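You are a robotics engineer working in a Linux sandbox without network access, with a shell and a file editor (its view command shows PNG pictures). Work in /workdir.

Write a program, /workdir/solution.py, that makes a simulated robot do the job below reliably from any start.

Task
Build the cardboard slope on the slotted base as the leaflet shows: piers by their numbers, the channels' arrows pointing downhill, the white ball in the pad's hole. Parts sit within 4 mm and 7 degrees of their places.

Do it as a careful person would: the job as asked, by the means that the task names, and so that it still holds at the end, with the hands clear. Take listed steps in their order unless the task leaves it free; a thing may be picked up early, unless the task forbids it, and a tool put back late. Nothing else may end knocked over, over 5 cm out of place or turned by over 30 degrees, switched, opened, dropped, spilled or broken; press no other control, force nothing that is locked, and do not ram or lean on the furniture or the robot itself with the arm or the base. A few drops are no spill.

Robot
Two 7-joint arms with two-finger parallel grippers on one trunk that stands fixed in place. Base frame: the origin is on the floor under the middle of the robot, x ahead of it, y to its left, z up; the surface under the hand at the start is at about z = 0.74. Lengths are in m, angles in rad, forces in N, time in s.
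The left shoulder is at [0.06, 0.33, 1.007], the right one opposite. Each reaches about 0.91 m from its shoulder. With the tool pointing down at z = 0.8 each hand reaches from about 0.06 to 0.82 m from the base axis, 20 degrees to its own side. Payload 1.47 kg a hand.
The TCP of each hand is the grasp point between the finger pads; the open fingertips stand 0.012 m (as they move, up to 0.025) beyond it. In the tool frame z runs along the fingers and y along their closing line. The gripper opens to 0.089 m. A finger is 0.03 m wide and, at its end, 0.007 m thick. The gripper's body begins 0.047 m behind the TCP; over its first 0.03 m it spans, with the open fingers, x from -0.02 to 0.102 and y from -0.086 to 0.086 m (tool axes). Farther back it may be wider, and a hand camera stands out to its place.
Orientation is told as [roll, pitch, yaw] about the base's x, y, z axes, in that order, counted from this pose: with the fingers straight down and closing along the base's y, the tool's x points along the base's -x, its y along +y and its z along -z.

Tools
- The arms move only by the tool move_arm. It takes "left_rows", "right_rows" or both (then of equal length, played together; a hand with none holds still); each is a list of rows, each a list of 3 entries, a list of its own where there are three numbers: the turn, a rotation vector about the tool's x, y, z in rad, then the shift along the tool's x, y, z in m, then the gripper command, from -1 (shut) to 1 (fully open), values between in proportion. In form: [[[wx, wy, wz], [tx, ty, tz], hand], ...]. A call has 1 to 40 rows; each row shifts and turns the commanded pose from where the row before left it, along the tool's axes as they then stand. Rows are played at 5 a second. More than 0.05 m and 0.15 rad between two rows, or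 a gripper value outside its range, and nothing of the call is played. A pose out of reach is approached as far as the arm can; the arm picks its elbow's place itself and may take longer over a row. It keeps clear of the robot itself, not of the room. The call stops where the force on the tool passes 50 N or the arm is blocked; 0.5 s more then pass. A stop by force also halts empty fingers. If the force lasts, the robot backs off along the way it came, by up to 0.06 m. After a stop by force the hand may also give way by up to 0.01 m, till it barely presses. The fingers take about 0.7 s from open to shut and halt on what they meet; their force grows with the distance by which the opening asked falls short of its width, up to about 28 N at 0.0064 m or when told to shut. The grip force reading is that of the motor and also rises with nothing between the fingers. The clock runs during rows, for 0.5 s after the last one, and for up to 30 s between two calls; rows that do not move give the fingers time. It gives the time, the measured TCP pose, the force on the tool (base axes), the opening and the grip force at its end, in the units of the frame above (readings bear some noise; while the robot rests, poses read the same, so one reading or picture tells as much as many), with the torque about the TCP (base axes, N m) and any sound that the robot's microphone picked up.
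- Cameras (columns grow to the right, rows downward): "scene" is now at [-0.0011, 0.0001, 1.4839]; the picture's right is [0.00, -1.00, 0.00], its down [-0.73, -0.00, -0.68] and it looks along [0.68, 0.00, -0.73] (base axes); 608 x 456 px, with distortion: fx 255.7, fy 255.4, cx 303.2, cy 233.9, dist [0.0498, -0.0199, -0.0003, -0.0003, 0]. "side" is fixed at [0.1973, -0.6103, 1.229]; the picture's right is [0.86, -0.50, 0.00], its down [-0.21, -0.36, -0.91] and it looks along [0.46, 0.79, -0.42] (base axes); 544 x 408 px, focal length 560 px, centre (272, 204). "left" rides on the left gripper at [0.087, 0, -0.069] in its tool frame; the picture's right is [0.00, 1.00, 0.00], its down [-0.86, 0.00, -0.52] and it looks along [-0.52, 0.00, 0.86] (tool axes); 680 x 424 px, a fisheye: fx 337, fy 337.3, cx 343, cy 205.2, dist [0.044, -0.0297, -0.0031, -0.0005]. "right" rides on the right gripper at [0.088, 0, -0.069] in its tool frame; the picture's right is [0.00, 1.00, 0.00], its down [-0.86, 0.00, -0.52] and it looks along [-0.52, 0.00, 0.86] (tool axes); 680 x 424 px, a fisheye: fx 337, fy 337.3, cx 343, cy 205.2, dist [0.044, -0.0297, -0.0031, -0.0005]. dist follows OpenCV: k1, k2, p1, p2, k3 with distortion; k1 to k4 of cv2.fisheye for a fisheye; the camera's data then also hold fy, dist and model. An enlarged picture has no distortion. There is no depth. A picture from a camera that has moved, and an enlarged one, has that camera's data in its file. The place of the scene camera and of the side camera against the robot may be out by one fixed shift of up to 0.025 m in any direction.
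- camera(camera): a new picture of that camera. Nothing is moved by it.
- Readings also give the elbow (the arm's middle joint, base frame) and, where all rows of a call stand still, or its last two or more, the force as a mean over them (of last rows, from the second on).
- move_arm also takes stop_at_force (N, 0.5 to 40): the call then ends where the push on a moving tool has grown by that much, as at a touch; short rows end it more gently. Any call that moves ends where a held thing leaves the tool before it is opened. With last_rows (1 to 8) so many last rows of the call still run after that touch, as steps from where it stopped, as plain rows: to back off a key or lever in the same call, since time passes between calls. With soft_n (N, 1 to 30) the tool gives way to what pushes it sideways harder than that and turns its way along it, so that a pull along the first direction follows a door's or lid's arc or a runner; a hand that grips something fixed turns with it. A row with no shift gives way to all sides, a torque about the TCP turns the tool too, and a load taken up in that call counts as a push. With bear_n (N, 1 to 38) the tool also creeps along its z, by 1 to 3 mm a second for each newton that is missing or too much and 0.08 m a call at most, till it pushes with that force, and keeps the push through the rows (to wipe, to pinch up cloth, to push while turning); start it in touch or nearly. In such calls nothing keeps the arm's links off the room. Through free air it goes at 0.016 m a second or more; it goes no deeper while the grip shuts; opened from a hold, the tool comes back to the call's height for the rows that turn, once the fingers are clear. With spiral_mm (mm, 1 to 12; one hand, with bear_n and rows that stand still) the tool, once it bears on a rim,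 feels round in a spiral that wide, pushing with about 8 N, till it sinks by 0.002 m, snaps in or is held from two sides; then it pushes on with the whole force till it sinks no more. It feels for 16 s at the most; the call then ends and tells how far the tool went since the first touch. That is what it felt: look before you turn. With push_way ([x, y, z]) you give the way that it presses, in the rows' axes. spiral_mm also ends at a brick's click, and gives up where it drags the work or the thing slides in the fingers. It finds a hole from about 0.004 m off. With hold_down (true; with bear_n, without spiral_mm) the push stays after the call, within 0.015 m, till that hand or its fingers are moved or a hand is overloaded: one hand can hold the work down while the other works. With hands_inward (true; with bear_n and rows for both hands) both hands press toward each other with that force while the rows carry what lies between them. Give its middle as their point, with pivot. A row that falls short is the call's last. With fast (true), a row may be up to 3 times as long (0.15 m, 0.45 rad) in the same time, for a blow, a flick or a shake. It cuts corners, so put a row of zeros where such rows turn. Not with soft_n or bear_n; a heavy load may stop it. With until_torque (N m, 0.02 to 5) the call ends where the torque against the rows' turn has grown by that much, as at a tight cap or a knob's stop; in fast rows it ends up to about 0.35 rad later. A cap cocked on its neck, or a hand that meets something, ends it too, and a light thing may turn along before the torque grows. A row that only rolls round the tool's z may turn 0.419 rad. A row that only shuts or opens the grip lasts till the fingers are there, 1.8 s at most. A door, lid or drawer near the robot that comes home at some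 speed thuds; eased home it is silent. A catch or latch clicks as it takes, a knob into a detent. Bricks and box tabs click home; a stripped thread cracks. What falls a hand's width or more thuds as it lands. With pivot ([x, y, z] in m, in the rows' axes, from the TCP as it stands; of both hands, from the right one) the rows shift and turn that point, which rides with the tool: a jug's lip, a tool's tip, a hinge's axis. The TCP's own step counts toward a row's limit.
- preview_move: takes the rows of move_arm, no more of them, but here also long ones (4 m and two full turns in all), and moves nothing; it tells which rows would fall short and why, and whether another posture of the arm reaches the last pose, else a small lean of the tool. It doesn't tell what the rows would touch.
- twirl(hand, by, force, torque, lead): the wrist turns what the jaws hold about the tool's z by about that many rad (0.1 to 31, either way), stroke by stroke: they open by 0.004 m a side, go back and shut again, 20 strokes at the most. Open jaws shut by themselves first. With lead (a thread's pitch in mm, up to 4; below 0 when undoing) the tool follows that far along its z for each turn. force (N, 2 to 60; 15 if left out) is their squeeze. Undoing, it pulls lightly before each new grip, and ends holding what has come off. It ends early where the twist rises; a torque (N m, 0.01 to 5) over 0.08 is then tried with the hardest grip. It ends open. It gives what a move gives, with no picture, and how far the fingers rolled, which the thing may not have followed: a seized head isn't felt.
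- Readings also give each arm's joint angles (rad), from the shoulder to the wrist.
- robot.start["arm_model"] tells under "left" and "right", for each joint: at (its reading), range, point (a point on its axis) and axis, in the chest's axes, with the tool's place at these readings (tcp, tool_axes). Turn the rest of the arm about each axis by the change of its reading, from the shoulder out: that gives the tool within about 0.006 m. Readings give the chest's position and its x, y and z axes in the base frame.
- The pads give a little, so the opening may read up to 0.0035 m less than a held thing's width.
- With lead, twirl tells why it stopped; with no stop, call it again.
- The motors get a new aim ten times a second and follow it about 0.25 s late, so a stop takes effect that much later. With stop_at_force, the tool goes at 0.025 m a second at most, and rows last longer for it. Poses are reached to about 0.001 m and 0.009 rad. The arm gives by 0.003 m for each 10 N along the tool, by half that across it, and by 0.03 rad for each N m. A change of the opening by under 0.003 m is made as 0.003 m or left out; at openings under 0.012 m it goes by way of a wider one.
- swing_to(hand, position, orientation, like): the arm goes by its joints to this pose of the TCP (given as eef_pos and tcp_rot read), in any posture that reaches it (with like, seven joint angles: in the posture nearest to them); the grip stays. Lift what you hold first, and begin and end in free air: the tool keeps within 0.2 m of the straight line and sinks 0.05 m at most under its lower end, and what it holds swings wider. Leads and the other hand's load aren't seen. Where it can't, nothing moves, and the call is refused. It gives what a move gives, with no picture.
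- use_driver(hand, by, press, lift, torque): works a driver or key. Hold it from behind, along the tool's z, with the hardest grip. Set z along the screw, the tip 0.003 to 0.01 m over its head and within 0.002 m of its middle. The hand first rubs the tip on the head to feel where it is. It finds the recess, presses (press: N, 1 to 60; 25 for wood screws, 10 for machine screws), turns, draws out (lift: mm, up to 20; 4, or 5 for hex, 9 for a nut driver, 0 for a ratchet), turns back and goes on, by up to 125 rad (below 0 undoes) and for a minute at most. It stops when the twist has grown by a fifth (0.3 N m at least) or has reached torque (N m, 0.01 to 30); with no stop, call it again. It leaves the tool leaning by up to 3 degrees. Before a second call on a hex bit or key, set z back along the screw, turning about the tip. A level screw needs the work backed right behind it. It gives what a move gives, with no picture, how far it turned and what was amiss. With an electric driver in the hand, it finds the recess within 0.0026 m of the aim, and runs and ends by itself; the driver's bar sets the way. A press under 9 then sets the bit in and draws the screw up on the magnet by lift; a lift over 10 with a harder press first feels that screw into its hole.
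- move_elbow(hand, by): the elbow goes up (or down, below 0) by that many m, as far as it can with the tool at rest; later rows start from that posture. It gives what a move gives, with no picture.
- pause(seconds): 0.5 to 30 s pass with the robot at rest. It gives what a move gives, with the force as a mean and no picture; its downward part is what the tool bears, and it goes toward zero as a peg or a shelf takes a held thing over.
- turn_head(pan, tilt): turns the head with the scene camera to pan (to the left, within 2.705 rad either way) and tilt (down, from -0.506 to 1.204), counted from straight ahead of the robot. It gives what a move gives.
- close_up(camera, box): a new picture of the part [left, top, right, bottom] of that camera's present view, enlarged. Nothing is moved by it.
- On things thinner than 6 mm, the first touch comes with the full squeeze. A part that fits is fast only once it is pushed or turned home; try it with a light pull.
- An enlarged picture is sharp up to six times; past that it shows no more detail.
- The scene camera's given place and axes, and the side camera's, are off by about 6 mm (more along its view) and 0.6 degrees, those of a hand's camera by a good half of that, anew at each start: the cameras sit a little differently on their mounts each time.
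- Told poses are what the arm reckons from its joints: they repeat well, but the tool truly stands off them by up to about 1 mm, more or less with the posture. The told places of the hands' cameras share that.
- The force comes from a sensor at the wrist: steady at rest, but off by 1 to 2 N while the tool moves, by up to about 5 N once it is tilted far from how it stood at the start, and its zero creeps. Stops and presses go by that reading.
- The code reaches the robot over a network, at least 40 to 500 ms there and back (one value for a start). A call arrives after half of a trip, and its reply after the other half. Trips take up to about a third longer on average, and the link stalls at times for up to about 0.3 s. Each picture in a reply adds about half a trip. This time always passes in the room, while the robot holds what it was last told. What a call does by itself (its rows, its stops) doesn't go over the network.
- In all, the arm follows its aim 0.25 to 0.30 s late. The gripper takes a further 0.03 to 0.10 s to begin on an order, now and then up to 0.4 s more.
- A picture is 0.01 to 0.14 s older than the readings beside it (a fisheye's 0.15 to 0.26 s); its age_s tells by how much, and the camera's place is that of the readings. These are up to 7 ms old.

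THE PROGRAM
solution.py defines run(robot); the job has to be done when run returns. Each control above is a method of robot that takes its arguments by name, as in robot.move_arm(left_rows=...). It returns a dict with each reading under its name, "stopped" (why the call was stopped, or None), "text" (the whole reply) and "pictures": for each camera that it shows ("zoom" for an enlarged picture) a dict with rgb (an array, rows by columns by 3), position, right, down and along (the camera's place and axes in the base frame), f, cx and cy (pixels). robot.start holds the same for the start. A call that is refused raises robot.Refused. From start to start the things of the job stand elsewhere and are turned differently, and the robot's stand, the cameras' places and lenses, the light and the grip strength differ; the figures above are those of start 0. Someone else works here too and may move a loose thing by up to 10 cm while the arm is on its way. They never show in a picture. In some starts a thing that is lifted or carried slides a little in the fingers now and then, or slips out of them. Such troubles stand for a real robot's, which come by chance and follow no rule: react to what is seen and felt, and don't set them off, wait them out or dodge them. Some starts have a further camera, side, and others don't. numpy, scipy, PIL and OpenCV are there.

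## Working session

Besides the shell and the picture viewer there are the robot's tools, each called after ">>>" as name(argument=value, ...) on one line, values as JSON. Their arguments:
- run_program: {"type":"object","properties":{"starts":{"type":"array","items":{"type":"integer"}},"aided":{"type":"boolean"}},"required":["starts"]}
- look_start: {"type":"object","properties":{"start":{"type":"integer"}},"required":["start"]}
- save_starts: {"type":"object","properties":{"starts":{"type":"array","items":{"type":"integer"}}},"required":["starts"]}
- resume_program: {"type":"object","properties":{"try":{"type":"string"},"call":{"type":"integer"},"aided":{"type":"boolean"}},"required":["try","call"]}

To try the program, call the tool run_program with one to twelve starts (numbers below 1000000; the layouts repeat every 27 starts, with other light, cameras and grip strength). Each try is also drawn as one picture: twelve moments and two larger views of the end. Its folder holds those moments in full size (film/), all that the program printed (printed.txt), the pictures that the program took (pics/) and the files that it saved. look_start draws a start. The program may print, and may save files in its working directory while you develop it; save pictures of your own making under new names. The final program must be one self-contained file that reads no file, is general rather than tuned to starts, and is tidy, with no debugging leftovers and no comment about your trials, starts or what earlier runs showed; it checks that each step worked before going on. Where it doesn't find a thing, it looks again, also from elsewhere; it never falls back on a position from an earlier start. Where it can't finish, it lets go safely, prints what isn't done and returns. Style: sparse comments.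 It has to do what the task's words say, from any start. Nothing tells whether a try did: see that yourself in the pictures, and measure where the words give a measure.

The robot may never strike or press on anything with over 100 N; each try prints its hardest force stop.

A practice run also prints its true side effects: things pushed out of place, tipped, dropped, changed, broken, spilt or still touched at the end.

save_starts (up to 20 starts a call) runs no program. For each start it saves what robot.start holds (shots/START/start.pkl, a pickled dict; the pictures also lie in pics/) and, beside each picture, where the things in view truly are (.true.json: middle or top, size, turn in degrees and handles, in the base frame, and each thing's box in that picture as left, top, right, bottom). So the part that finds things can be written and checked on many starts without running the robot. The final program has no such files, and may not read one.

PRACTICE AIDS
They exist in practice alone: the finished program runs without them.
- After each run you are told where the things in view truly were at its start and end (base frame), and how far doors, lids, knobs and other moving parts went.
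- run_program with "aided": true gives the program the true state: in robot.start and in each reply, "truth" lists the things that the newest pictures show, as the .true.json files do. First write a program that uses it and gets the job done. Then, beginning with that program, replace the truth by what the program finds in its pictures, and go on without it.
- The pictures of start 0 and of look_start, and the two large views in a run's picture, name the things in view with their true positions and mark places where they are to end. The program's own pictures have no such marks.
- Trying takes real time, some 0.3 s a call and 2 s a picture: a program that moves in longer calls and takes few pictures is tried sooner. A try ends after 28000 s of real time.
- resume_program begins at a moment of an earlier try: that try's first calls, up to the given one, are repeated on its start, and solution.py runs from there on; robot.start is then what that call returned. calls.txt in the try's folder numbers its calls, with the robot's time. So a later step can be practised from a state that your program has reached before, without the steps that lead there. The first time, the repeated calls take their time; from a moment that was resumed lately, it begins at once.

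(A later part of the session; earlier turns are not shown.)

View /workdir/view/a.png

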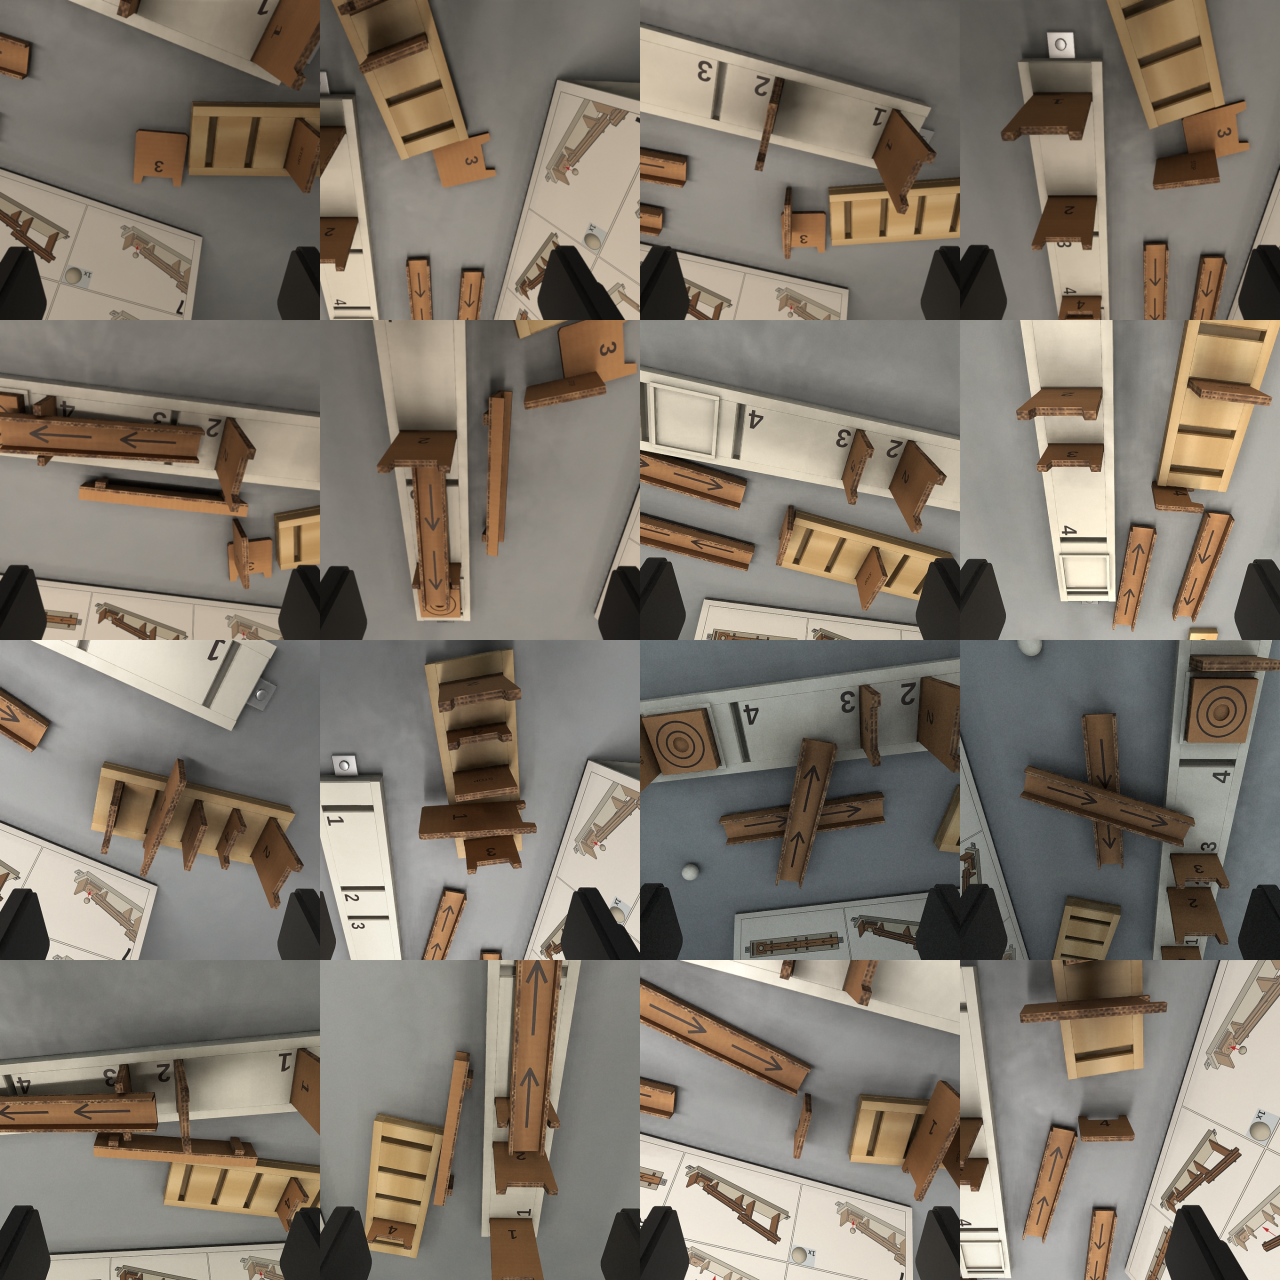

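```bash
cd /workdir && wc -l src/*.py && cat src/a_geom.py src/b_shapes.py
```

```text
  109 src/a_geom.py
  204 src/b_shapes.py
  206 src/c_vision.py
  271 src/c_wfind.py
   80 src/d_dbg.py
  199 src/e_arm.py
  156 src/f_plan.py
   99 src/g_scene.py
  399 src/z_main.py
 1723 total
"""Builds the cardboard slope in the leaflet's order: piers, pad, backstop, channels, ball."""
import collections
import contextlib
import functools
import itertools

import cv2
import numpy as np
from scipy.spatial.transform import Rotation

MM = 0.001
DEG = np.pi / 180
TABLE = 0.74
UP = np.array([0.0, 0.0, 1.0])
POINTING_DOWN = np.diag([-1.0, 1.0, -1.0])
HANDS = ("left", "right")


def rot(vector):
    return Rotation.from_rotvec(vector).as_matrix()


def rotvec(matrix):
    return Rotation.from_matrix(matrix).as_rotvec()


def pose(place=(0, 0, 0), axes=None):
    out = np.eye(4)
    out[:3, 3] = place
    if axes is not None:
        out[:3, :3] = axes
    return out


def flat(x, y, yaw=0.0, z=TABLE):
    return pose((x, y, z), rot(UP * yaw))


def inverse(frame):
    return pose(-frame[:3, :3].T @ frame[:3, 3], frame[:3, :3].T)


def carry(frame, points):
    return np.asarray(points) @ frame[:3, :3].T + frame[:3, 3]


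def nudged(frame, step):
    return frame @ pose(step[:3], rot(step[3:]))


def shifted(frame, by):
    return pose(by) @ frame


def difference(a, b):
    """The step, in a's axes, that leads from a to b."""
    between = inverse(a) @ b
    return np.r_[between[:3, 3], rotvec(between[:3, :3])]


def unit(vectors):
    return vectors / (np.linalg.norm(vectors, axis=-1, keepdims=True) + 1e-12)


def yaw_of(frame):
    return np.arctan2(frame[1, 0], frame[0, 0])


def play(shift, turn):
    """Bounds for a step, from mm and degrees."""
    return np.r_[np.broadcast_to(shift, 3) * MM, np.broadcast_to(turn, 3) * DEG]


def signed(*values):
    return [sign * value for value in values for sign in (1, -1)[:1 + bool(value)]]


def box(x, y, z):
    """A box from three ranges in mm; a single number stands for a range about zero."""
    return np.array([(-r, r) if np.isscalar(r) else sorted(r) for r in (x, y, z)], float).T * MM


def box_distance(points, boxes):
    beyond = np.maximum(boxes[:, 0] - points[..., None, :], points[..., None, :] - boxes[:, 1])
    return (np.linalg.norm(np.maximum(beyond, 0), axis=-1) + np.minimum(beyond.max(-1), 0)).min(-1)


def lowest(frame, boxes):
    return frame[2, 3] + (boxes * frame[2, :3]).min(1).sum(1).min()


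def first_hit(origin, points, boxes):
    """Where the rays from origin through the points enter the boxes: 1 is at the point."""
    ways = (points - origin)[:, None, :] + 1e-12
    low, high = (boxes[:, 0] - origin) / ways, (boxes[:, 1] - origin) / ways
    enter, leave = np.minimum(low, high).max(-1), np.maximum(low, high).min(-1)
    return np.where((enter < leave) & (enter > 0), enter, np.inf).min(-1)


def surface_points(boxes, spacing):
    points = []
    for low, high in boxes:
        ticks = [np.linspace(a, b, int(np.ceil((b - a) / spacing)) + 1) for a, b in zip(low, high)]
        grid = np.stack(np.meshgrid(*ticks), -1).reshape(-1, 3)
        points.append(grid[(np.isclose(grid, low) | np.isclose(grid, high)).any(1)])
    points = np.concatenate(points)
    return points[box_distance(points, boxes) > -0.5 * MM]


LIGHT, RED, YELLOW, BEVEL, EITHER = range(5)


def stroke(a, b, darker, facing=UP, tone=LIGHT, spacing=3.0):
    """Samples of an edge from a to b (mm), as rows of place, tangent, darker side, tone, face normal."""
    a, b = np.array(a, float), np.array(b, float)
    count = max(1, round(np.linalg.norm(b - a) / spacing) - 1)
    along = (np.arange(count) + 1.0) / (count + 1)
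    return [np.r_[(a + t * (b - a)) * MM, unit(b - a), darker, tone, facing] for t in along]


def polygon(corners, z, spacing=3.0):
    """The edges of a level figure that is dark inside if its corners run clockwise."""
    corners = np.c_[np.reshape(corners, (-1, 2)), np.full(np.size(corners) // 2, z)]
    return [row for a, b in zip(corners, np.roll(corners, -1, 0))
            for row in stroke(a, b, np.cross(unit(b - a), UP), spacing=spacing)]


def ring(inner, outer, z):
    angles = np.arange(24) * 15 * DEG
    circle = np.c_[np.cos(angles), np.sin(angles)] / np.cos(7.5 * DEG)
    return polygon(circle * inner, z) + polygon(circle[::-1] * outer, z)


class Shape:
    """A part as boxes, with the edges that a camera can find on it."""

    def __init__(self, boxes, tone=None, marks=(), radius=None, folds=1):
        self.boxes = np.array(boxes)
        self.turns = np.array([pose(axes=rot(UP * 2 * np.pi * k / folds)) for k in range(folds)])
        self.tone, self.radius = tone, radius
        self.marks = np.array(marks).reshape(-1, 13)
        self.rim = self._rim() if tone is not None else np.zeros((0, 12))
        self.low, self.high = self.boxes[:, 0].min(0), self.boxes[:, 1].max(0)
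        self.middle = (self.low + self.high) / 2
        self.corners = np.array([list(itertools.product(*b.T)) for b in self.boxes])
        self.points = surface_points(self.boxes, 8 * MM if len(self.boxes) > 20 else 4 * MM)
        self.enough = 20 if radius else max(25, len(self.edges(UP)) * 3 // 10)

    def _rim(self):
        rows, eye = [], np.eye(3)
        for corners, axis in itertools.product(self.boxes, range(3)):
            i, j = (axis + 1) % 3, (axis + 2) % 3
            length = corners[1, axis] - corners[0, axis]
            count = max(2, int(length / (2.5 * MM)))
            for a, b, k in itertools.product((0, 1), (0, 1), range(count)):
                point = np.zeros(3)
                point[[i, j]] = corners[a, i], corners[b, j]
                point[axis] = corners[0, axis] + length * (k + 1) / (count + 1)
                rows.append(np.r_[point, eye[axis], eye[i] * (2 * a - 1), eye[j] * (2 * b - 1)])
        rows = np.array(rows)
        for a, b in ((1, 1), (1, -1), (-1, 1)):
            beside = rows[:, :3] + 0.1 * MM * (a * rows[:, 6:9] + b * rows[:, 9:12])
            rows = rows[box_distance(beside, self.boxes) > 0]
        return rows

    def edges(self, eye):
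        """Edge samples seen from eye (own axes): place, tangent, the side where the tone falls, tone."""
        if self.radius:
            sight = unit(eye)
            first = unit(np.cross(sight, (0.3, 0.5, 0.8)))
            angles = np.arange(48)[:, None] * 7.5 * DEG
            out = np.cos(angles) * first + np.sin(angles) * np.cross(sight, first)
            sine = self.radius / np.linalg.norm(eye)
            points = self.radius * (out * np.sqrt(1 - sine ** 2) + sight * sine)
            return np.c_[points, np.cross(sight, out), out, np.full(48, EITHER)][out[:, 2] > -0.06]
        marks = self.marks[(unit(eye - self.marks[:, :3]) * self.marks[:, 10:]).sum(1) > 0.2, :10]
        sight = eye - self.rim[:, :3]
        rim = self.rim[((sight * self.rim[:, 6:9]).sum(1) > 0) != ((sight * self.rim[:, 9:12]).sum(1) > 0)]
        outline = np.c_[rim[:, :6], rim[:, 6:9] + rim[:, 9:12], np.full(len(rim), self.tone or 0)]
        outside = outline[:, :3] + 1.5 * MM * across(outline, eye)
        rows = np.r_[marks, outline[np.isinf(first_hit(eye, outside, self.boxes))]]
        return rows[first_hit(eye, rows[:, :3], self.boxes) > 0.997]


def across(rows, eye):
    """For each edge sample, the way to its darker side, square to the line of sight."""
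    ways = unit(np.cross(rows[:, 3:6], rows[:, :3] - eye))
    return ways * np.sign((ways * rows[:, 6:9]).sum(1))[:, None]


# Measures of the kit in mm. The base's x runs downhill, a channel's along its arrows.
DECK, SLOT_FLOOR, NOTCH, BALL_RADIUS = 18.0, 6.0, 10.0, 9.5
SLOTS = {"pier 1": -170.0, "pier 2": -60.0, "pier 3": -10.0, "pier 4": 100.0, "backstop": 185.3}
HEIGHTS = {"pier 1": 104.0, "pier 2": 88.0, "pier 3": 61.0, "pier 4": 45.0, "backstop": 60.0}
HOLDER_SLOTS = [pose((x * MM, 0, SLOT_FLOOR * MM)) for x in (-80, -40, 0, 40, 80)]
PIERS_UNDER = {"upper channel": ("pier 1", "pier 2"), "lower channel": ("pier 3", "pier 4")}
PAD_AT = 148.0
DIGITS = (
    (-162.3, -23.4, -162.3, -21, -158.2, -21, -158.2, -9.5, -162.2, -11.7, -162.3, -9.3, -158.2, -6.6,
     -154.9, -6.6, -154.9, -20.9, -151.1, -21, -151.1, -23.4),
    (-52.3, -23.4, -52.3, -21.2, -51.5, -19.4, -45.6, -13.7, -44.3, -11.5, -44.7, -9.6, -46.3, -8.8, -48.2, -9.3,
     -49.3, -11.2, -52, -11.1, -51.6, -8.7, -48.8, -6.6, -45.5, -6.4, -43.2, -7, -41.1, -9.8, -41.4, -13,
     -48.6, -20.7, -40.9, -20.7, -40.9, -23.3),
    (2.5, -23.5, -0.8, -22, -2.3, -19, 0.7, -18.6, 2.9, -21, 5.8, -20.4, 6.4, -17.6, 4.8, -16.2, 2, -16, 2, -13.8,
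     5.1, -13, 5.9, -10.4, 3.8, -8.7, 0.9, -11, -1.9, -10.8, 0, -7, 5.1, -6.3, 9, -8.8, 8.8, -12.7, 5.9, -14.8,
     9.1, -16.5, 9.6, -19.5, 7.6, -22.8),
    (87.7, -23.4, 87.6, -19.9, 80, -19.9, 80, -17.5, 87, -6.6, 90.7, -6.6, 90.7, -17.4, 93.1, -17.5, 93.1, -19.8,
     90.7, -19.9, 90.7, -23.4))
ARROW = np.array([(-25, -1.2), (-25, 1.2), (18, 1.2), (10, 6), (11, 8), (25.5, 1), (25.5, -1), (11, -8), (10, -6),
                  (18, -1.2)])
BARBS = np.array([(x + 11.5 + t * 6, side * (6.5 - t * 3), 9) for x in (-38, 38) for side in (-1, 1)
                  for t in (0, 0.5, 1)]) * MM


def base_shape():
    boxes = [box(200, 36, (0, DECK)), box(226, 13, (0, 8))]
    marks = polygon((-200, -36.1, 200, -36.1, 200, 36.1, -200, 36.1), DECK, 6.0)
    for side in (-1, 1):
        boxes += [box((PAD_AT + 26 * side, PAD_AT + 29.2 * side), 29.2, (DECK, DECK + 5)),
                  box((PAD_AT - 26, PAD_AT + 26), (26 * side, 29.2 * side), (DECK, DECK + 5))]
        for x in SLOTS.values():
            marks += stroke((x + 3.8 * side, -27, DECK), (x + 3.8 * side, 27, DECK), (-side, 0, 0), tone=BEVEL)
            marks += stroke((x - 3, 26.75 * side, DECK), (x + 3, 26.75 * side, DECK), (0, -side, 0), spacing=2.0)
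    return Shape(boxes, marks=marks + [row for digit in DIGITS for row in polygon(digit, DECK, 2.0)])


def card_shape(height, notch):
    ears = [box(3, (side * 17, side * 26), (height - notch, height)) for side in (-1, 1) if notch]
    return Shape([box(3, 26, (0, height - notch))] + ears, RED, folds=2)


def leaflet_shape():
    """A tent of two boards, as a stack of steps; its front foot lies along x and it rises toward y."""
    facing = unit(np.array([0, -265, 96.5]))
    steps = [box(210, (96.5 * z / 265, 193 - 96.5 * z / 265), (z - 12, z)) for z in range(10, 265, 10)]
    marks = stroke((-210, 0, 0.5), (210, 0, 0.5), (0, -1, 0), facing, spacing=8.0)
    for side in (-1, 1):
        marks += stroke((210 * side, 0, 0), (210 * side, 29, 80), (side, 0, 0), facing, spacing=8.0)
    return Shape(steps, marks=marks)


BASE, LEAFLET = base_shape(), leaflet_shape()
HOLDER = Shape([box(100, 36, (0, DECK))], YELLOW, folds=2)
CARDS = {name: card_shape(height, NOTCH * (name != "backstop")) for name, height in HEIGHTS.items()}
CHANNEL = Shape([box(85, 15, (6, 9)), box(85, (12, 15), (9, 19)), box(85, (-15, -12), (9, 19)),
                 box((60.5, 69.5), 13, (0, 6)), box((-69.5, -60.5), 13, (0, 6))],
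                RED, polygon(ARROW - (38, 0), 9) + polygon(ARROW + (38, 0), 9))
PAD = Shape([box(25, 25, (0, 16))], RED, ring(10.8, 12.5, 16) + ring(18.9, 20.5, 16), folds=4)
BALL = Shape([box(7.5, 7.5, 7.5)], radius=BALL_RADIUS * MM)


def fingertip(opening):
    """How far the fingertips stand beyond the TCP."""
    return np.interp(opening, [0, 0.015, 0.03, 0.05, 0.07, 0.089], [24.6, 25.1, 24.7, 22.6, 18.7, 12.3]) * MM


def gripper_boxes(opening):
    tip, half = fingertip(opening) / MM, opening / 2 / MM
    knuckle = np.interp(opening, [0, 0.022, 0.045, 0.089], [52, 60, 69, 86])
    boxes = []
    for side in (-1, 1):
        boxes += [box(13, (side * half, side * (half + 7)), (tip - 42, tip)),
                  box(16, (side * half, side * (half + 7)), (tip - 42, tip - 3)),
                  box(10, (side * half, side * (half + 14)), (tip - 42, tip - 9)),
                  box(15, (side * max(half - 8, 0), side * (half + 17)), (-47, tip - 42)),
                  box(8, (side * half, side * (half + 32)), (-47, tip - 52)),
                  box(8, (side * half, side * knuckle), (-85, tip - 60))]
    return np.array(boxes + [box((-22, 33), 54, (-110, -46)), box((-55, -22), 16, (-120, -72)),
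                             box(46, 46, (-260, -110)), box((72, 105), 14, (-90, -56))])


class Thing:
    """A shape at a pose, on its own or riding on a carrier. If it isn't known, the pose is where it was last."""

    def __init__(self, name, shape, own, carrier=None):
        self.name, self.shape, self.own, self.carrier = name, shape, own, carrier
        self.fit, self.known = 0.0, False

    @property
    def frame(self):
        return self.own if self.carrier is None else self.carrier.frame @ self.own

    @frame.setter
    def frame(self, frame):
        self.own = frame if self.carrier is None else inverse(self.carrier.frame) @ frame

    @property
    def middle(self):
        return carry(self.frame, self.shape.middle)

    def at(self, own, carrier=None):
        return Thing(self.name, self.shape, own, carrier)

    def put(self, spot, known=True):
        self.own, self.carrier, self.known = spot.own, spot.carrier, known

    def offset(self, spot):
        """The step from the spot's middle to the thing's, by the nearest of the poses that look the same."""
        middle = pose(self.shape.middle)
        steps = [difference(spot.frame @ middle, self.frame @ turn @ middle) for turn in self.shape.turns]
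        return min(steps, key=lambda step: np.linalg.norm(step[3:])) * np.repeat((1, self.shape is not BALL), 3)

    def is_at(self, spot, shift=3, turn=4):
        return bool(np.all(np.abs(self.offset(spot)) < play(shift, turn)))

    def distance(self, points):
        return box_distance(carry(inverse(self.frame), points), self.shape.boxes)

    def hits(self, eye, points):
        back = inverse(self.frame)
        return first_hit(carry(back, eye), carry(back, points), self.shape.boxes)
```

```bash
cd /workdir && cat src/c_vision.py src/c_wfind.py
```

```text
ON_TABLE = play((10, 10, 0), (0, 0, 10))
MOUNT_PLAY = play((4, 4, 6), 0.5)
POSE_PLAY = play(0.6, 0.1)
FINE = (3, 2, 1.5, 1.0)
COARSE = (6, 4, 2.5, 1.5, 1.0)


class Lens:
    """What is learnt about one camera: how it truly sits on its mount, and its colour cast."""

    def __init__(self):
        self.frame = np.eye(4)
        self.gains = None


class View:
    """A picture with its camera, as maps of lightness, redness and yellowness."""

    def __init__(self, picture, lens, screens=()):
        self.lens, self.screens = lens, screens
        axes = np.array([picture[key] for key in ("right", "down", "along")], float).T
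        self.told = pose(picture["position"], Rotation.from_matrix(axes).as_matrix())
        self.frame = np.eye(4)
        self.focal = np.array([picture["f"], picture.get("fy", picture["f"])])
        self.centre = np.array([picture["cx"], picture["cy"]]) - 0.5
        self.model, self.dist = picture.get("model"), picture.get("dist")
        rgb = cv2.GaussianBlur(np.asarray(picture["rgb"], np.float32), (0, 0), 0.7)
        self.size = np.array(rgb.shape[1::-1])
        if lens.gains is None:
            lit = rgb[(rgb.min(2) > 30) & (rgb.max(2) < 240)]
            lens.gains = 1 / np.median(lit / lit.mean(1, keepdims=True), 0)
        r, g, b = cv2.split((rgb * lens.gains).astype(np.float32))
        floor = 0.12 * np.percentile(g, 70)
        light = np.log((r + g + b) / 3 + floor)
        self.tones = [light, (r - g) / (r + g + floor), (g - b) / (g + b + floor), light, light]
        self.rgb = picture["rgb"]  #DBG

    @property
    def camera(self):
        return self.told @ self.lens.frame @ self.frame

    @property
    def eye(self):
        return self.camera[:3, 3]

    def pixels(self, local):
        x, y, z = local[..., 0], local[..., 1], local[..., 2]
        if self.model == "fisheye":
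            radius = np.hypot(x, y) + 1e-12
            angle = np.minimum(np.arctan2(radius, z), 1.4)
            scale = angle * np.polyval(np.r_[self.dist[::-1], 1], angle ** 2) / radius
        else:
            scale = 1 / np.maximum(z, 1e-3)
            if self.model:
                square = np.minimum((x * x + y * y) * scale ** 2, 3)
                scale = scale * (1 + square * (self.dist[0] + square * self.dist[1]))
        return np.stack([x * scale, y * scale], -1) * self.focal + self.centre

    def project(self, points):
        return self.pixels(carry(inverse(self.camera), points))

    def holds(self, pixels, margin=2):
        inside = ((pixels > margin) & (pixels < self.size - 1 - margin)).all(-1)
        if self.model == "fisheye":
            inside &= np.linalg.norm((pixels - self.centre) / self.focal, axis=-1) < 1.0
        return inside

    def read(self, tone, pixels):
        where = pixels.reshape(len(pixels), -1, 2).astype(np.float32)
        values = cv2.remap(self.tones[tone], where, None, cv2.INTER_LINEAR, borderMode=cv2.BORDER_REPLICATE)
        return values.reshape(pixels.shape[:-1])

    def sample(self, image, points):
        """A map of the picture's size, read at a grid of points; 0 outside it."""
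        return cv2.remap(image, self.project(points).astype(np.float32), None, cv2.INTER_LINEAR)

    def shows(self, points, things=()):
        """Which points lie in the picture, hidden neither by the grippers nor by the things."""
        shown = self.holds(self.project(points), 4)
        for frame, boxes in self.screens:
            shown &= first_hit(carry(inverse(frame), self.eye), carry(inverse(frame), points), boxes) > 1
        for thing in things:
            shown &= thing.hits(self.eye, points) > 0.985
        return shown

    def mask(self, things):
        """The pixels that the things cover."""
        mask = np.zeros(self.size[::-1], np.uint8)
        for thing in things:
            for corners in thing.shape.corners:
                steps = [np.linspace(corners[k], corners[k + 4], 2 + int(np.ptp(corners[:, 0]) / 0.05)) for k in range(4)]
                pixels = np.clip(self.project(carry(thing.frame, np.stack(steps, 1))), -3000, 3000)
                for piece in np.concatenate([pixels[:-1], pixels[1:]], 1):
                    cv2.fillConvexPoly(mask, cv2.convexHull(np.round(piece * 4).astype(np.int32)), 1, shift=2)
        return mask


def visible_edges(view, thing, scene):
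    """The thing's edge samples that should show in the view, in its own axes."""
    eye = carry(inverse(thing.frame), view.eye)
    rows = thing.shape.edges(eye)
    rows = rows[view.holds(view.project(carry(thing.frame, rows[:, :3])), 4)]
    outside, inside = (carry(thing.frame, rows[:, :3] + by * MM * across(rows, eye)) for by in (1.5, -1.5))
    others = [other for other in scene if other.name != thing.name]
    keep = view.shows(outside, others) & view.shows(inside, others)
    for other in others:
        if other.shape.tone == RED:
            keep &= ~np.isin(rows[:, 9], (RED, YELLOW)) | np.isinf(other.hits(view.eye, outside))
    return rows[keep]


# By tone: the least step that makes an edge, and how unsure its place is, in pixels and in metres.
STEP_NEEDED = np.array([0.07, 0.035, 0.04, 0.07, 0.045])
EDGE_BLUR = np.array([0.45, 0.7, 0.7, 0.45, 0.45])
EDGE_DOUBT = np.array([0.2, 0.25, 0.55, 0.9, 0.2]) * MM


class Match:
    """Edge samples of one thing in one view, and where the picture shows them."""

    def __init__(self, view, thing, rows, span):
        self.view, self.thing, self.points = view, thing, rows[:, :3]
        world, turn = carry(thing.frame, self.points), thing.frame[:3, :3].T
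        pixels = view.project(world)
        tangent = unit(view.project(world + 1e-4 * rows[:, 3:6] @ turn) - pixels)
        normal = tangent[:, ::-1] * (1, -1)
        falling = view.project(world + 1e-4 * rows[:, 6:9] @ turn) - pixels
        self.normal = normal * np.sign((normal * falling).sum(1))[:, None]
        scale = view.focal[0] / np.linalg.norm(world - view.eye, axis=1)
        tones = rows[:, 9].astype(int)
        self.noise = np.maximum(EDGE_BLUR[tones], EDGE_DOUBT[tones] * scale)
        step = np.maximum(0.5, span * scale / 10)
        offsets, aside = np.arange(-13, 14), np.linspace(-1, 1, 5)
        reach = np.maximum(1.0, 0.9 * MM * scale)
        grid = (pixels[:, None, None] + (step[:, None] * self.normal)[:, None, None] * offsets[:, None, None]
                + (reach[:, None] * tangent)[:, None, None] * aside[:, None])
        profile = np.zeros(grid.shape[:2])
        for tone in set(tones):
            profile[tones == tone] = view.read(tone, grid[tones == tone]).mean(2)
        grey = np.isin(tones, (LIGHT, BEVEL))
        profile[grey] = np.exp(profile[grey] - profile[grey].mean(1, keepdims=True))
        drop = (profile[:, :-4] + profile[:, 1:-3] - profile[:, 3:-1] - profile[:, 4:]) / 2
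        drop[tones == EITHER] = np.abs(drop[tones == EITHER])
        inner = drop[:, 1:-1]
        peaks = (inner >= drop[:, :-2]) & (inner >= drop[:, 2:]) & (inner > STEP_NEEDED[tones, None])
        spread = (offsets[3:-3] * (step / np.maximum(span * scale, 1.5))[:, None]) ** 2
        best = (np.where(peaks, np.sqrt(np.abs(inner)), 0) * np.exp(-spread)).argmax(1)
        index = np.arange(len(best))
        before, peak, after = (drop[index, best + k] for k in range(3))
        fine = np.clip((before - after) / (2 * np.minimum(before - 2 * peak + after, -1e-6)), -0.5, 0.5)
        self.found = peaks[index, best]
        self.seen = pixels + ((best - 10 + fine) * step)[:, None] * self.normal
        self.slack = np.maximum(self.noise * 2, span * scale * 0.35)

    def errors(self):
        return ((self.view.project(carry(self.thing.frame, self.points)) - self.seen) * self.normal).sum(1)

    def agreeing(self):
        return self.found & (np.abs(self.errors()) < 3 * self.noise)

    def slopes(self, mover):
        """How the errors change with a step of the mover in its own axes; None if it has no part in them."""
        if mover is self.view or mover is self.view.lens:
            frame, sign = self.view.camera, -1
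        elif mover is self.thing or mover is self.thing.carrier:
            frame, sign = mover.frame, 1
        else:
            return None
        world = carry(self.thing.frame, self.points)
        moved = self.view.project(world + 1e-5 * frame[:3, :3].T[:, None]) - self.view.project(world)
        pull = (moved * self.normal).sum(2).T / 1e-5
        return sign * np.c_[pull, np.cross(carry(inverse(frame), world), pull)]


def fit(views, things, free, others=(), spans=COARSE):
    """Moves the free things, views and lenses, each within its play, till the things' edges lie on the pictures'.

    Each thing's fit becomes the share of its visible edges that the pictures confirm. Where too few are visible,
    a known thing has the benefit of the doubt."""
    origins = [getattr(mover, "own", np.eye(4)) for mover in free]
    scale = np.concatenate(list(free.values()))
    names = {thing.name for thing in things}
    scene = list(things) + [other for other in others if other.name not in names]
    matches = []
    for span in spans:
        pairs = [(view, thing, visible_edges(view, thing, scene)) for view in views for thing in things]
        matches = [Match(*pair, span * MM) for pair in pairs if len(pair[2]) > 3]
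        slopes = [np.hstack([np.zeros((len(match.points), 6)) if part is None else part
                             for part in map(match.slopes, free)]) * scale for match in matches]
        for _ in range(3):
            moved = np.concatenate([difference(origin, getattr(mover, "own", mover.frame))
                                    for origin, mover in zip(origins, free)])
            normal, side = np.eye(len(scale)), -moved / np.where(scale > 0, scale, np.inf)
            for match, rows in zip(matches, slopes):
                errors = match.errors()
                weights = 0.25 * match.found / (match.noise * (1 + (errors / match.slack) ** 2)) ** 2
                normal += rows.T @ (rows * weights[:, None])
                side -= rows.T @ (weights * errors)
            for mover, step in zip(free, (np.linalg.solve(normal, side) * scale).reshape(-1, 6)):
                mover.frame = nudged(mover.frame, step)
    for thing in things:
        verdicts = [verdict for match in matches if match.thing is thing for verdict in match.agreeing()]
        thing.fit = np.mean(verdicts + [thing.known] * max(thing.shape.enough - len(verdicts), 0))
    return matches


CELL = 2 * MM
BENCH = np.array([(0.36, -0.60), (0.96, 0.50)])


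def about(point, radius):
    return np.array([point[:2] - radius, point[:2] + radius])


def table_grid(area, z):
    x, y = np.meshgrid(*(np.arange(low, high, CELL) for low, high in area.T), indexing="ij")
    return np.stack([x, y, np.full_like(x, TABLE + z)], -1)


def falls(view, tone, area, z):
    """For eight directions, maps of the level at height z that tell where the tone falls that way."""
    pixels = view.project(table_grid(area, z))
    level = view.read(tone, pixels)
    slope = np.stack([cv2.Sobel(level, cv2.CV_32F, 0, 1), cv2.Sobel(level, cv2.CV_32F, 1, 0)], -1) / 4
    size = np.linalg.norm(slope, axis=-1, keepdims=True)
    slope *= view.holds(pixels, 4)[..., None] * size / (size ** 2 + (1.5 * STEP_NEEDED[tone]) ** 2)
    ways = np.float32([(np.cos(angle), np.sin(angle)) for angle in np.arange(8) * 45 * DEG])
    return np.array([cv2.dilate(np.maximum(-slope @ way, 0) ** 2, np.ones((2, 2))) for way in ways])


def propose(view, shape, yaws, area, count):
    """The likeliest poses of the shape, upright on the table, with its origin in the area."""
    above = np.array([0.01, -0.02, 2.0])
    rows = shape.edges(above)
    rows = rows[::max(1, len(rows) // 90)]
    places, ways = rows[:, :3], across(rows, above)
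    border = int(np.linalg.norm(places[:, :2], axis=1).max() / CELL) + 2
    wider = area + np.array([[-border], [border]]) * CELL
    maps, layers = {}, []
    for z, tone in zip(np.round(places[:, 2] / (3 * MM)) * 3 * MM, rows[:, 9].astype(int)):
        if (tone, z) not in maps:
            maps[tone, z] = falls(view, tone, wider, z)
            if tone in (RED, YELLOW):
                maps[tone, z] = np.maximum(maps[tone, z], falls(view, tone, wider, min(z, 3 * MM)))
        layers.append(maps[tone, z])
    grid = table_grid(area - CELL / 2, 0)
    size = np.minimum(np.array(layers[0].shape[1:]) - 2 * border, grid.shape[:2])
    best, best_yaw = np.zeros(size, np.float32), np.zeros(size)
    for yaw in yaws:
        cells = np.round(places @ rot(UP * yaw).T / CELL).astype(int) + border
        sides = np.round((np.arctan2(ways[:, 1], ways[:, 0]) + yaw) / (45 * DEG)).astype(int) % 8
        score = np.zeros(size, np.float32)
        for layer, side, (i, j, _) in zip(layers, sides, cells):
            score += layer[side, i:i + size[0], j:j + size[1]]
        best_yaw[score > best] = yaw
        best = np.maximum(best, score)
    frames, grid = [], grid[:size[0], :size[1]]
    for _ in range(count):
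        cell = np.unravel_index(best.argmax(), best.shape)
        frames.append(flat(*grid[cell][:2], best_yaw[cell]))
        local = carry(inverse(frames[-1]), grid[..., :2] @ np.eye(2, 3) + UP * carry(frames[-1], shape.middle)[2])
        best[box_distance(local, np.array([[shape.low, shape.high]])) < 8 * MM] = 0
    return frames


def table_play(frame):
    """The play of a thing that lies on the table with one of its axes upright."""
    upright = np.abs(frame[2, :3]) > 0.7
    return play(np.where(upright, 0.6, 10.0), np.where(upright, 10.0, 0.3))


def search(view, thing, yaws, area, others):
    """Poses of a thing that stands upright on the table, the best confirmed first."""
    found = [thing.at(frame) for frame in propose(view, thing.shape, np.arange(*yaws) * DEG, area, 3)]
    for candidate in found:
        refit([view], candidate, table_play(candidate.frame), others)
    return sorted(found, key=lambda thing: -thing.fit)


def fit_mount(views, base):
    """Fits the base, and the way that the views' camera sits on its mount."""
    base.frame = flat(*base.frame[:2, 3], yaw_of(base.frame))
    free = {base: ON_TABLE, views[0].lens: MOUNT_PLAY, **dict.fromkeys(views, POSE_PLAY)}
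    for _ in range(3):
        for view in views:
            seen = propose(view, BASE, yaw_of(base.frame) + np.arange(-3, 4) * DEG, about(base.middle, 0.03), 1)[0]
            view.frame = view.frame @ inverse(view.camera) @ base.frame @ inverse(seen) @ view.camera
            fit([view], [base], {view: play(12, 1.5)}, spans=(7, 5, 3, 2))
        fit(views, [base], free, spans=(4,) + FINE)
        if base.fit > 0.92:
            return


def refit(views, thing, slack, others, spans=COARSE):
    """Fits one thing; a channel is turned to match its arrows."""
    fit(views, [thing], {thing: slack}, others, spans)
    if thing.shape is CHANNEL and sum(arrow_contrast(view, thing, others) for view in views) < -0.04:
        thing.frame = thing.frame @ pose(axes=rot(UP * np.pi))
        fit(views, [thing], {thing: slack}, others, FINE)


def arrow_contrast(view, channel, others=()):
    """Above zero if the arrows point along the channel's x, below if they point the other way."""
    tones = []
    for points in (BARBS * (-1, 1, 1), BARBS):
        points = carry(channel.frame, points)
        shown = view.shows(points, [channel] + [other for other in others if other.name != channel.name])
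        if shown.sum() < 3:
            return 0.0
        tones.append(view.read(LIGHT, view.project(points[shown])).mean())
    return tones[0] - tones[1]


def looks_white(view, ball, others):
    """Whether the ball's face is even, pale, and lighter than what lies round it."""
    angles = np.arange(24)[:, None] * 15 * DEG
    first = unit(np.cross(view.eye - ball.middle, (1, 0, 0)))
    rim = BALL.radius * (np.cos(angles) * first + np.sin(angles) * unit(np.cross(view.eye - ball.middle, first)))
    face, around = (ball.middle + np.concatenate([rim * part for part in parts]) for parts in ((0.1, 0.3, 0.5), (1.6, 2)))
    face = face[view.shows(face, [other for other in others if other.name != ball.name])]
    around = around[view.shows(around)]
    if len(face) < 20 or len(around) < 10:
        return False
    light, red, yellow = (view.read(tone, view.project(face)) for tone in (LIGHT, RED, YELLOW))
    beside = np.median(view.read(LIGHT, view.project(around)))
    return np.ptp(light) < 0.6 and np.percentile(light, 80) > beside and np.median(red) < 0.08 and np.median(yellow) < 0.11


def pale_spots(view, grid):
    """For a level grid, how much lighter than its surroundings a pale spot of the ball's size is."""
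    pixels = view.project(grid)
    light, red, yellow = (view.read(tone, pixels) for tone in (LIGHT, RED, YELLOW))
    offsets = np.round([(8 * np.cos(angle), 8 * np.sin(angle)) for angle in np.arange(12) * 30 * DEG]).astype(int)
    around = np.sort([np.roll(cv2.blur(light, (2, 2)), offset, (0, 1)) for offset in offsets], 0)[-3]
    pale = cv2.blur(np.maximum(red, yellow * 0.7), (3, 3)) < 0.08
    inner = cv2.erode(cv2.blur(light, (3, 3)), np.ones((2, 2)))
    return np.where(pale & view.holds(pixels, 8), inner - around, -1)


def search_ball(view, others):
    """White balls on the table, the base, the holder or the pad, the best confirmed first."""
    found = []
    for level, count in ((0, 6), (DECK, 9), (DECK + 16, 11)):
        grid = table_grid(BENCH, (level + 12) * MM)
        score = pale_spots(view, grid)
        if level:
            floors = [other.distance(grid - 12 * MM * UP) for other in others if other.shape in (BASE, HOLDER, PAD)]
            score[np.min(floors, 0) > MM] = -1
        while len(found) < count and score.max() > -0.05:
            spot = grid[np.unravel_index(score.argmax(), score.shape)]
            score[np.linalg.norm(grid - spot, axis=-1) < 14 * MM] = -1
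            if view.shows(spot[None], others)[0] and all(other.distance(spot) > 6 * MM for other in others):
                found.append(Thing("ball", BALL, flat(*spot[:2], 0, TABLE + (level + BALL_RADIUS) * MM)))
                refit([view], found[-1], play((5, 5, 0), 0), others, (4, 2.5, 1.5))
    return sorted((ball for ball in found if looks_white(view, ball, others)), key=lambda ball: -ball.fit)


def clutter_map(views, things):
    """Points of the table where every view that shows them has colour or edges that the things don't explain."""
    grid = table_grid(BENCH, 8 * MM)
    votes, looks = np.zeros((2, *grid.shape[:2]))
    for view in views:
        pixels = view.project(grid)
        light, red, yellow = (view.read(tone, pixels) for tone in (LIGHT, RED, YELLOW))
        known = cv2.remap(view.mask(things), pixels.astype(np.float32), None, cv2.INTER_NEAREST)
        open_table = view.shows(grid.reshape(-1, 3)).reshape(known.shape) & (cv2.dilate(known, np.ones((9, 9))) == 0)
        odd = (cv2.morphologyEx(light, cv2.MORPH_GRADIENT, np.ones((3, 3))) > 0.2) | (np.hypot(red, yellow) > 0.12)
        votes += open_table & (cv2.dilate(np.uint8(odd & open_table), np.ones((3, 3))) > 0)
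        looks += open_table
    taken = cv2.morphologyEx(np.uint8((votes == looks) & (looks > 0)), cv2.MORPH_OPEN, np.ones((3, 3)))
    return grid[::2, ::2][taken[::2, ::2] > 0]


def sort_cards(views, holder):
    """The slots of the cards in the holder, in the order whose outlines best cover the pictures' cardboard."""
    choices = [[Thing(name, CARDS[name], slot, holder) for name in CARDS] for slot in HOLDER_SLOTS]
    orders = list(itertools.permutations(range(len(CARDS))))
    scores = np.zeros(len(orders))
    for view in views:
        masks = np.array([[view.mask([card]) for card in row] for row in choices], bool)
        doubtful = masks.any((0, 1)) & ~masks.all(1).any(0)
        if doubtful.sum() < 100:
            continue
        card_tone = np.percentile(view.tones[RED][masks.all(1).any(0)], 70)
        limit = card_tone * np.where(view.mask([holder])[doubtful], 0.62, 0.4)
        evidence = np.clip((view.tones[RED][doubtful] - limit) / (0.15 * card_tone), -1, 1)
        masks = masks[:, :, doubtful]
        scores += [evidence[masks[range(len(order)), order].any(0)].sum() for order in orders]
    log("order", np.sort(scores)[::-1][:4].round())  #DBG
    return [row[k] for row, k in zip(choices, orders[scores.argmax()])]


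def stray_cardboard(view, others):
    """By pixel: 1 for cardboard that is none of the known things, -1 for anything else, 0 on known cardboard."""
    known = cv2.dilate(view.mask([other for other in others if other.shape.tone == RED]), np.ones((9, 9)))
    evidence = np.clip((view.tones[RED] - 0.4 * view.tones[YELLOW] - 0.06) / 0.014, -1, 1)
    return np.float32(np.where(known, np.minimum(evidence, 0), evidence))


def stray_spots(view, others, last):
    """Where on the table such cardboard shows, the nearest to the last place first."""
    grid = table_grid(BENCH, 10 * MM)
    evidence = stray_cardboard(view, others)
    evidence[view.mask([other for other in others if other.shape is LEAFLET]) > 0] = -1
    level = cv2.blur(view.sample(evidence, grid), (7, 7))
    count, labels = cv2.connectedComponents(np.uint8(level > 0.5))
    return sorted((grid[labels == k].mean(0) for k in range(1, count)), key=lambda spot: np.linalg.norm(spot - last))


def outline_scores(views, maps, halves, places, turns):
    """How much stray cardboard a box covers in the pictures at each of its poses, less what lies just round it."""
    scores = np.zeros(len(places))
    for size, weight in ((halves, 2), (halves + 4 * MM, -1)):
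        counts = np.maximum(np.round(size / (6 * MM)).astype(int), 1)
        for axis in range(3):
            ticks = [(-1, 1) if k == axis else (np.arange(n) * 2 + 1) / n - 1 for k, n in enumerate(counts)]
            points = places[:, None] + (np.array(list(itertools.product(*ticks))) * size) @ turns.transpose(0, 2, 1)
            for view, evidence in zip(views, maps):
                facing = np.abs((turns[:, :, axis] * unit(places - view.eye)).sum(1))
                scores += weight * view.sample(evidence, points).mean(1) * facing * size.prod() / size[axis]
    sunk = np.maximum(TABLE - places[:, 2] + np.abs(turns[:, 2]) @ halves, 0)
    return scores / (halves.prod() / halves.min()) - sunk / 0.01


def rough_poses(views, maps, shape, point):
    """Poses of the shape's box near the point whose outlines match the stray cardboard, by a random search."""
    random, halves = np.random.default_rng(0), shape.high - shape.middle
    places = random.uniform((-0.16, -0.16, 0), (0.16, 0.16, 0.12), (300, 300, 3)) + (*point[:2], TABLE)
    votes = sum(view.sample(evidence, places) for view, evidence in zip(views, maps))
    places = places[votes > len(views) / 2]
    if not len(places):
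        return []
    places = places[random.integers(len(places), size=1500)]
    turns = Rotation.from_quat(random.normal(size=(len(places), 4))).as_matrix()
    scores = outline_scores(views, maps, halves, places, turns)
    for scale, count in zip(np.geomspace(1, 0.08, 60), np.geomspace(500, 60, 60).astype(int)):
        best = np.argsort(-scores)[:count]
        places, turns, scores = places[best], turns[best], scores[best]
        steps = random.normal(size=(count, 6)) * play(10, 20) * scale * (random.random((count, 6)) < 0.5)
        trial = places + np.einsum("nij,nj->ni", turns, steps[:, :3]), turns @ rot(steps[:, 3:])
        trial_scores = outline_scores(views, maps, halves, *trial)
        better = trial_scores > scores
        places[better], turns[better], scores[better] = trial[0][better], trial[1][better], trial_scores[better]
    chosen = []
    for k in np.argsort(-scores):
        if all(np.linalg.norm(places[k] - places[j]) > 0.012 or np.abs(np.diag(turns[k].T @ turns[j])).min() < 0.96
               for j in chosen):
            chosen.append(k)
    return [pose(places[k], turns[k]) @ pose(-shape.middle) for k in chosen[:3]]


def covered(view, evidence, thing, others):
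    """The evidence at the pixels of an enlarged picture where the thing shows."""
    pixels = np.argwhere(view.mask([thing])[::2, ::2])[:, ::-1] * 2
    rays = carry(view.camera, np.c_[(pixels - view.centre) / view.focal, np.ones(len(pixels))])
    depths = np.minimum(thing.hits(view.eye, rays), 1)[:, None]
    shown = view.shows(view.eye + (rays - view.eye) * depths, [other for other in others if other.shape is not LEAFLET])
    return evidence[pixels[shown, 1], pixels[shown, 0]]


def search_fallen(views, part, others, point, guesses):
    """The likeliest pose of a cardboard part that may lie anyhow near the point."""
    shape, maps = part.shape, [stray_cardboard(view, others) for view in views]
    frames = rough_poses(views, [cv2.GaussianBlur(evidence, (0, 0), 2) for evidence in maps], shape, point)
    step = 90 if abs(np.diff(shape.high - shape.low)[1]) < 12 * MM else 180
    flips = [pose(shape.middle, rot((angle * DEG, 0, 0))) @ pose(-shape.middle) for angle in range(0, 360, step)]
    if shape is PAD:
        flips = flips[:1] + [pose(shape.middle, rot((np.pi, 0, 0))) @ pose(-shape.middle)]
    ranks = {}
    for thing in map(part.at, guesses + [frame @ flip for frame in frames for flip in flips]):
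        refit(views, thing, play(6, 8), others)
        evidence = np.concatenate([covered(view, image, thing, others) for view, image in zip(views, maps)] + [[-1]])
        thing.fit *= np.clip(min(evidence[evidence != 0].mean() + 0.3, 4 * evidence.mean()), 0, 1)
        ranks[thing] = evidence.sum() * (thing.fit + 0.3) * (1 + 0.04 * thing.frame[2, 2])
        thing.rank = ranks[thing]  #DBG
    search_fallen.ranks = sorted(ranks, key=ranks.get, reverse=True)  #DBG
    return max(ranks, key=ranks.get)
```

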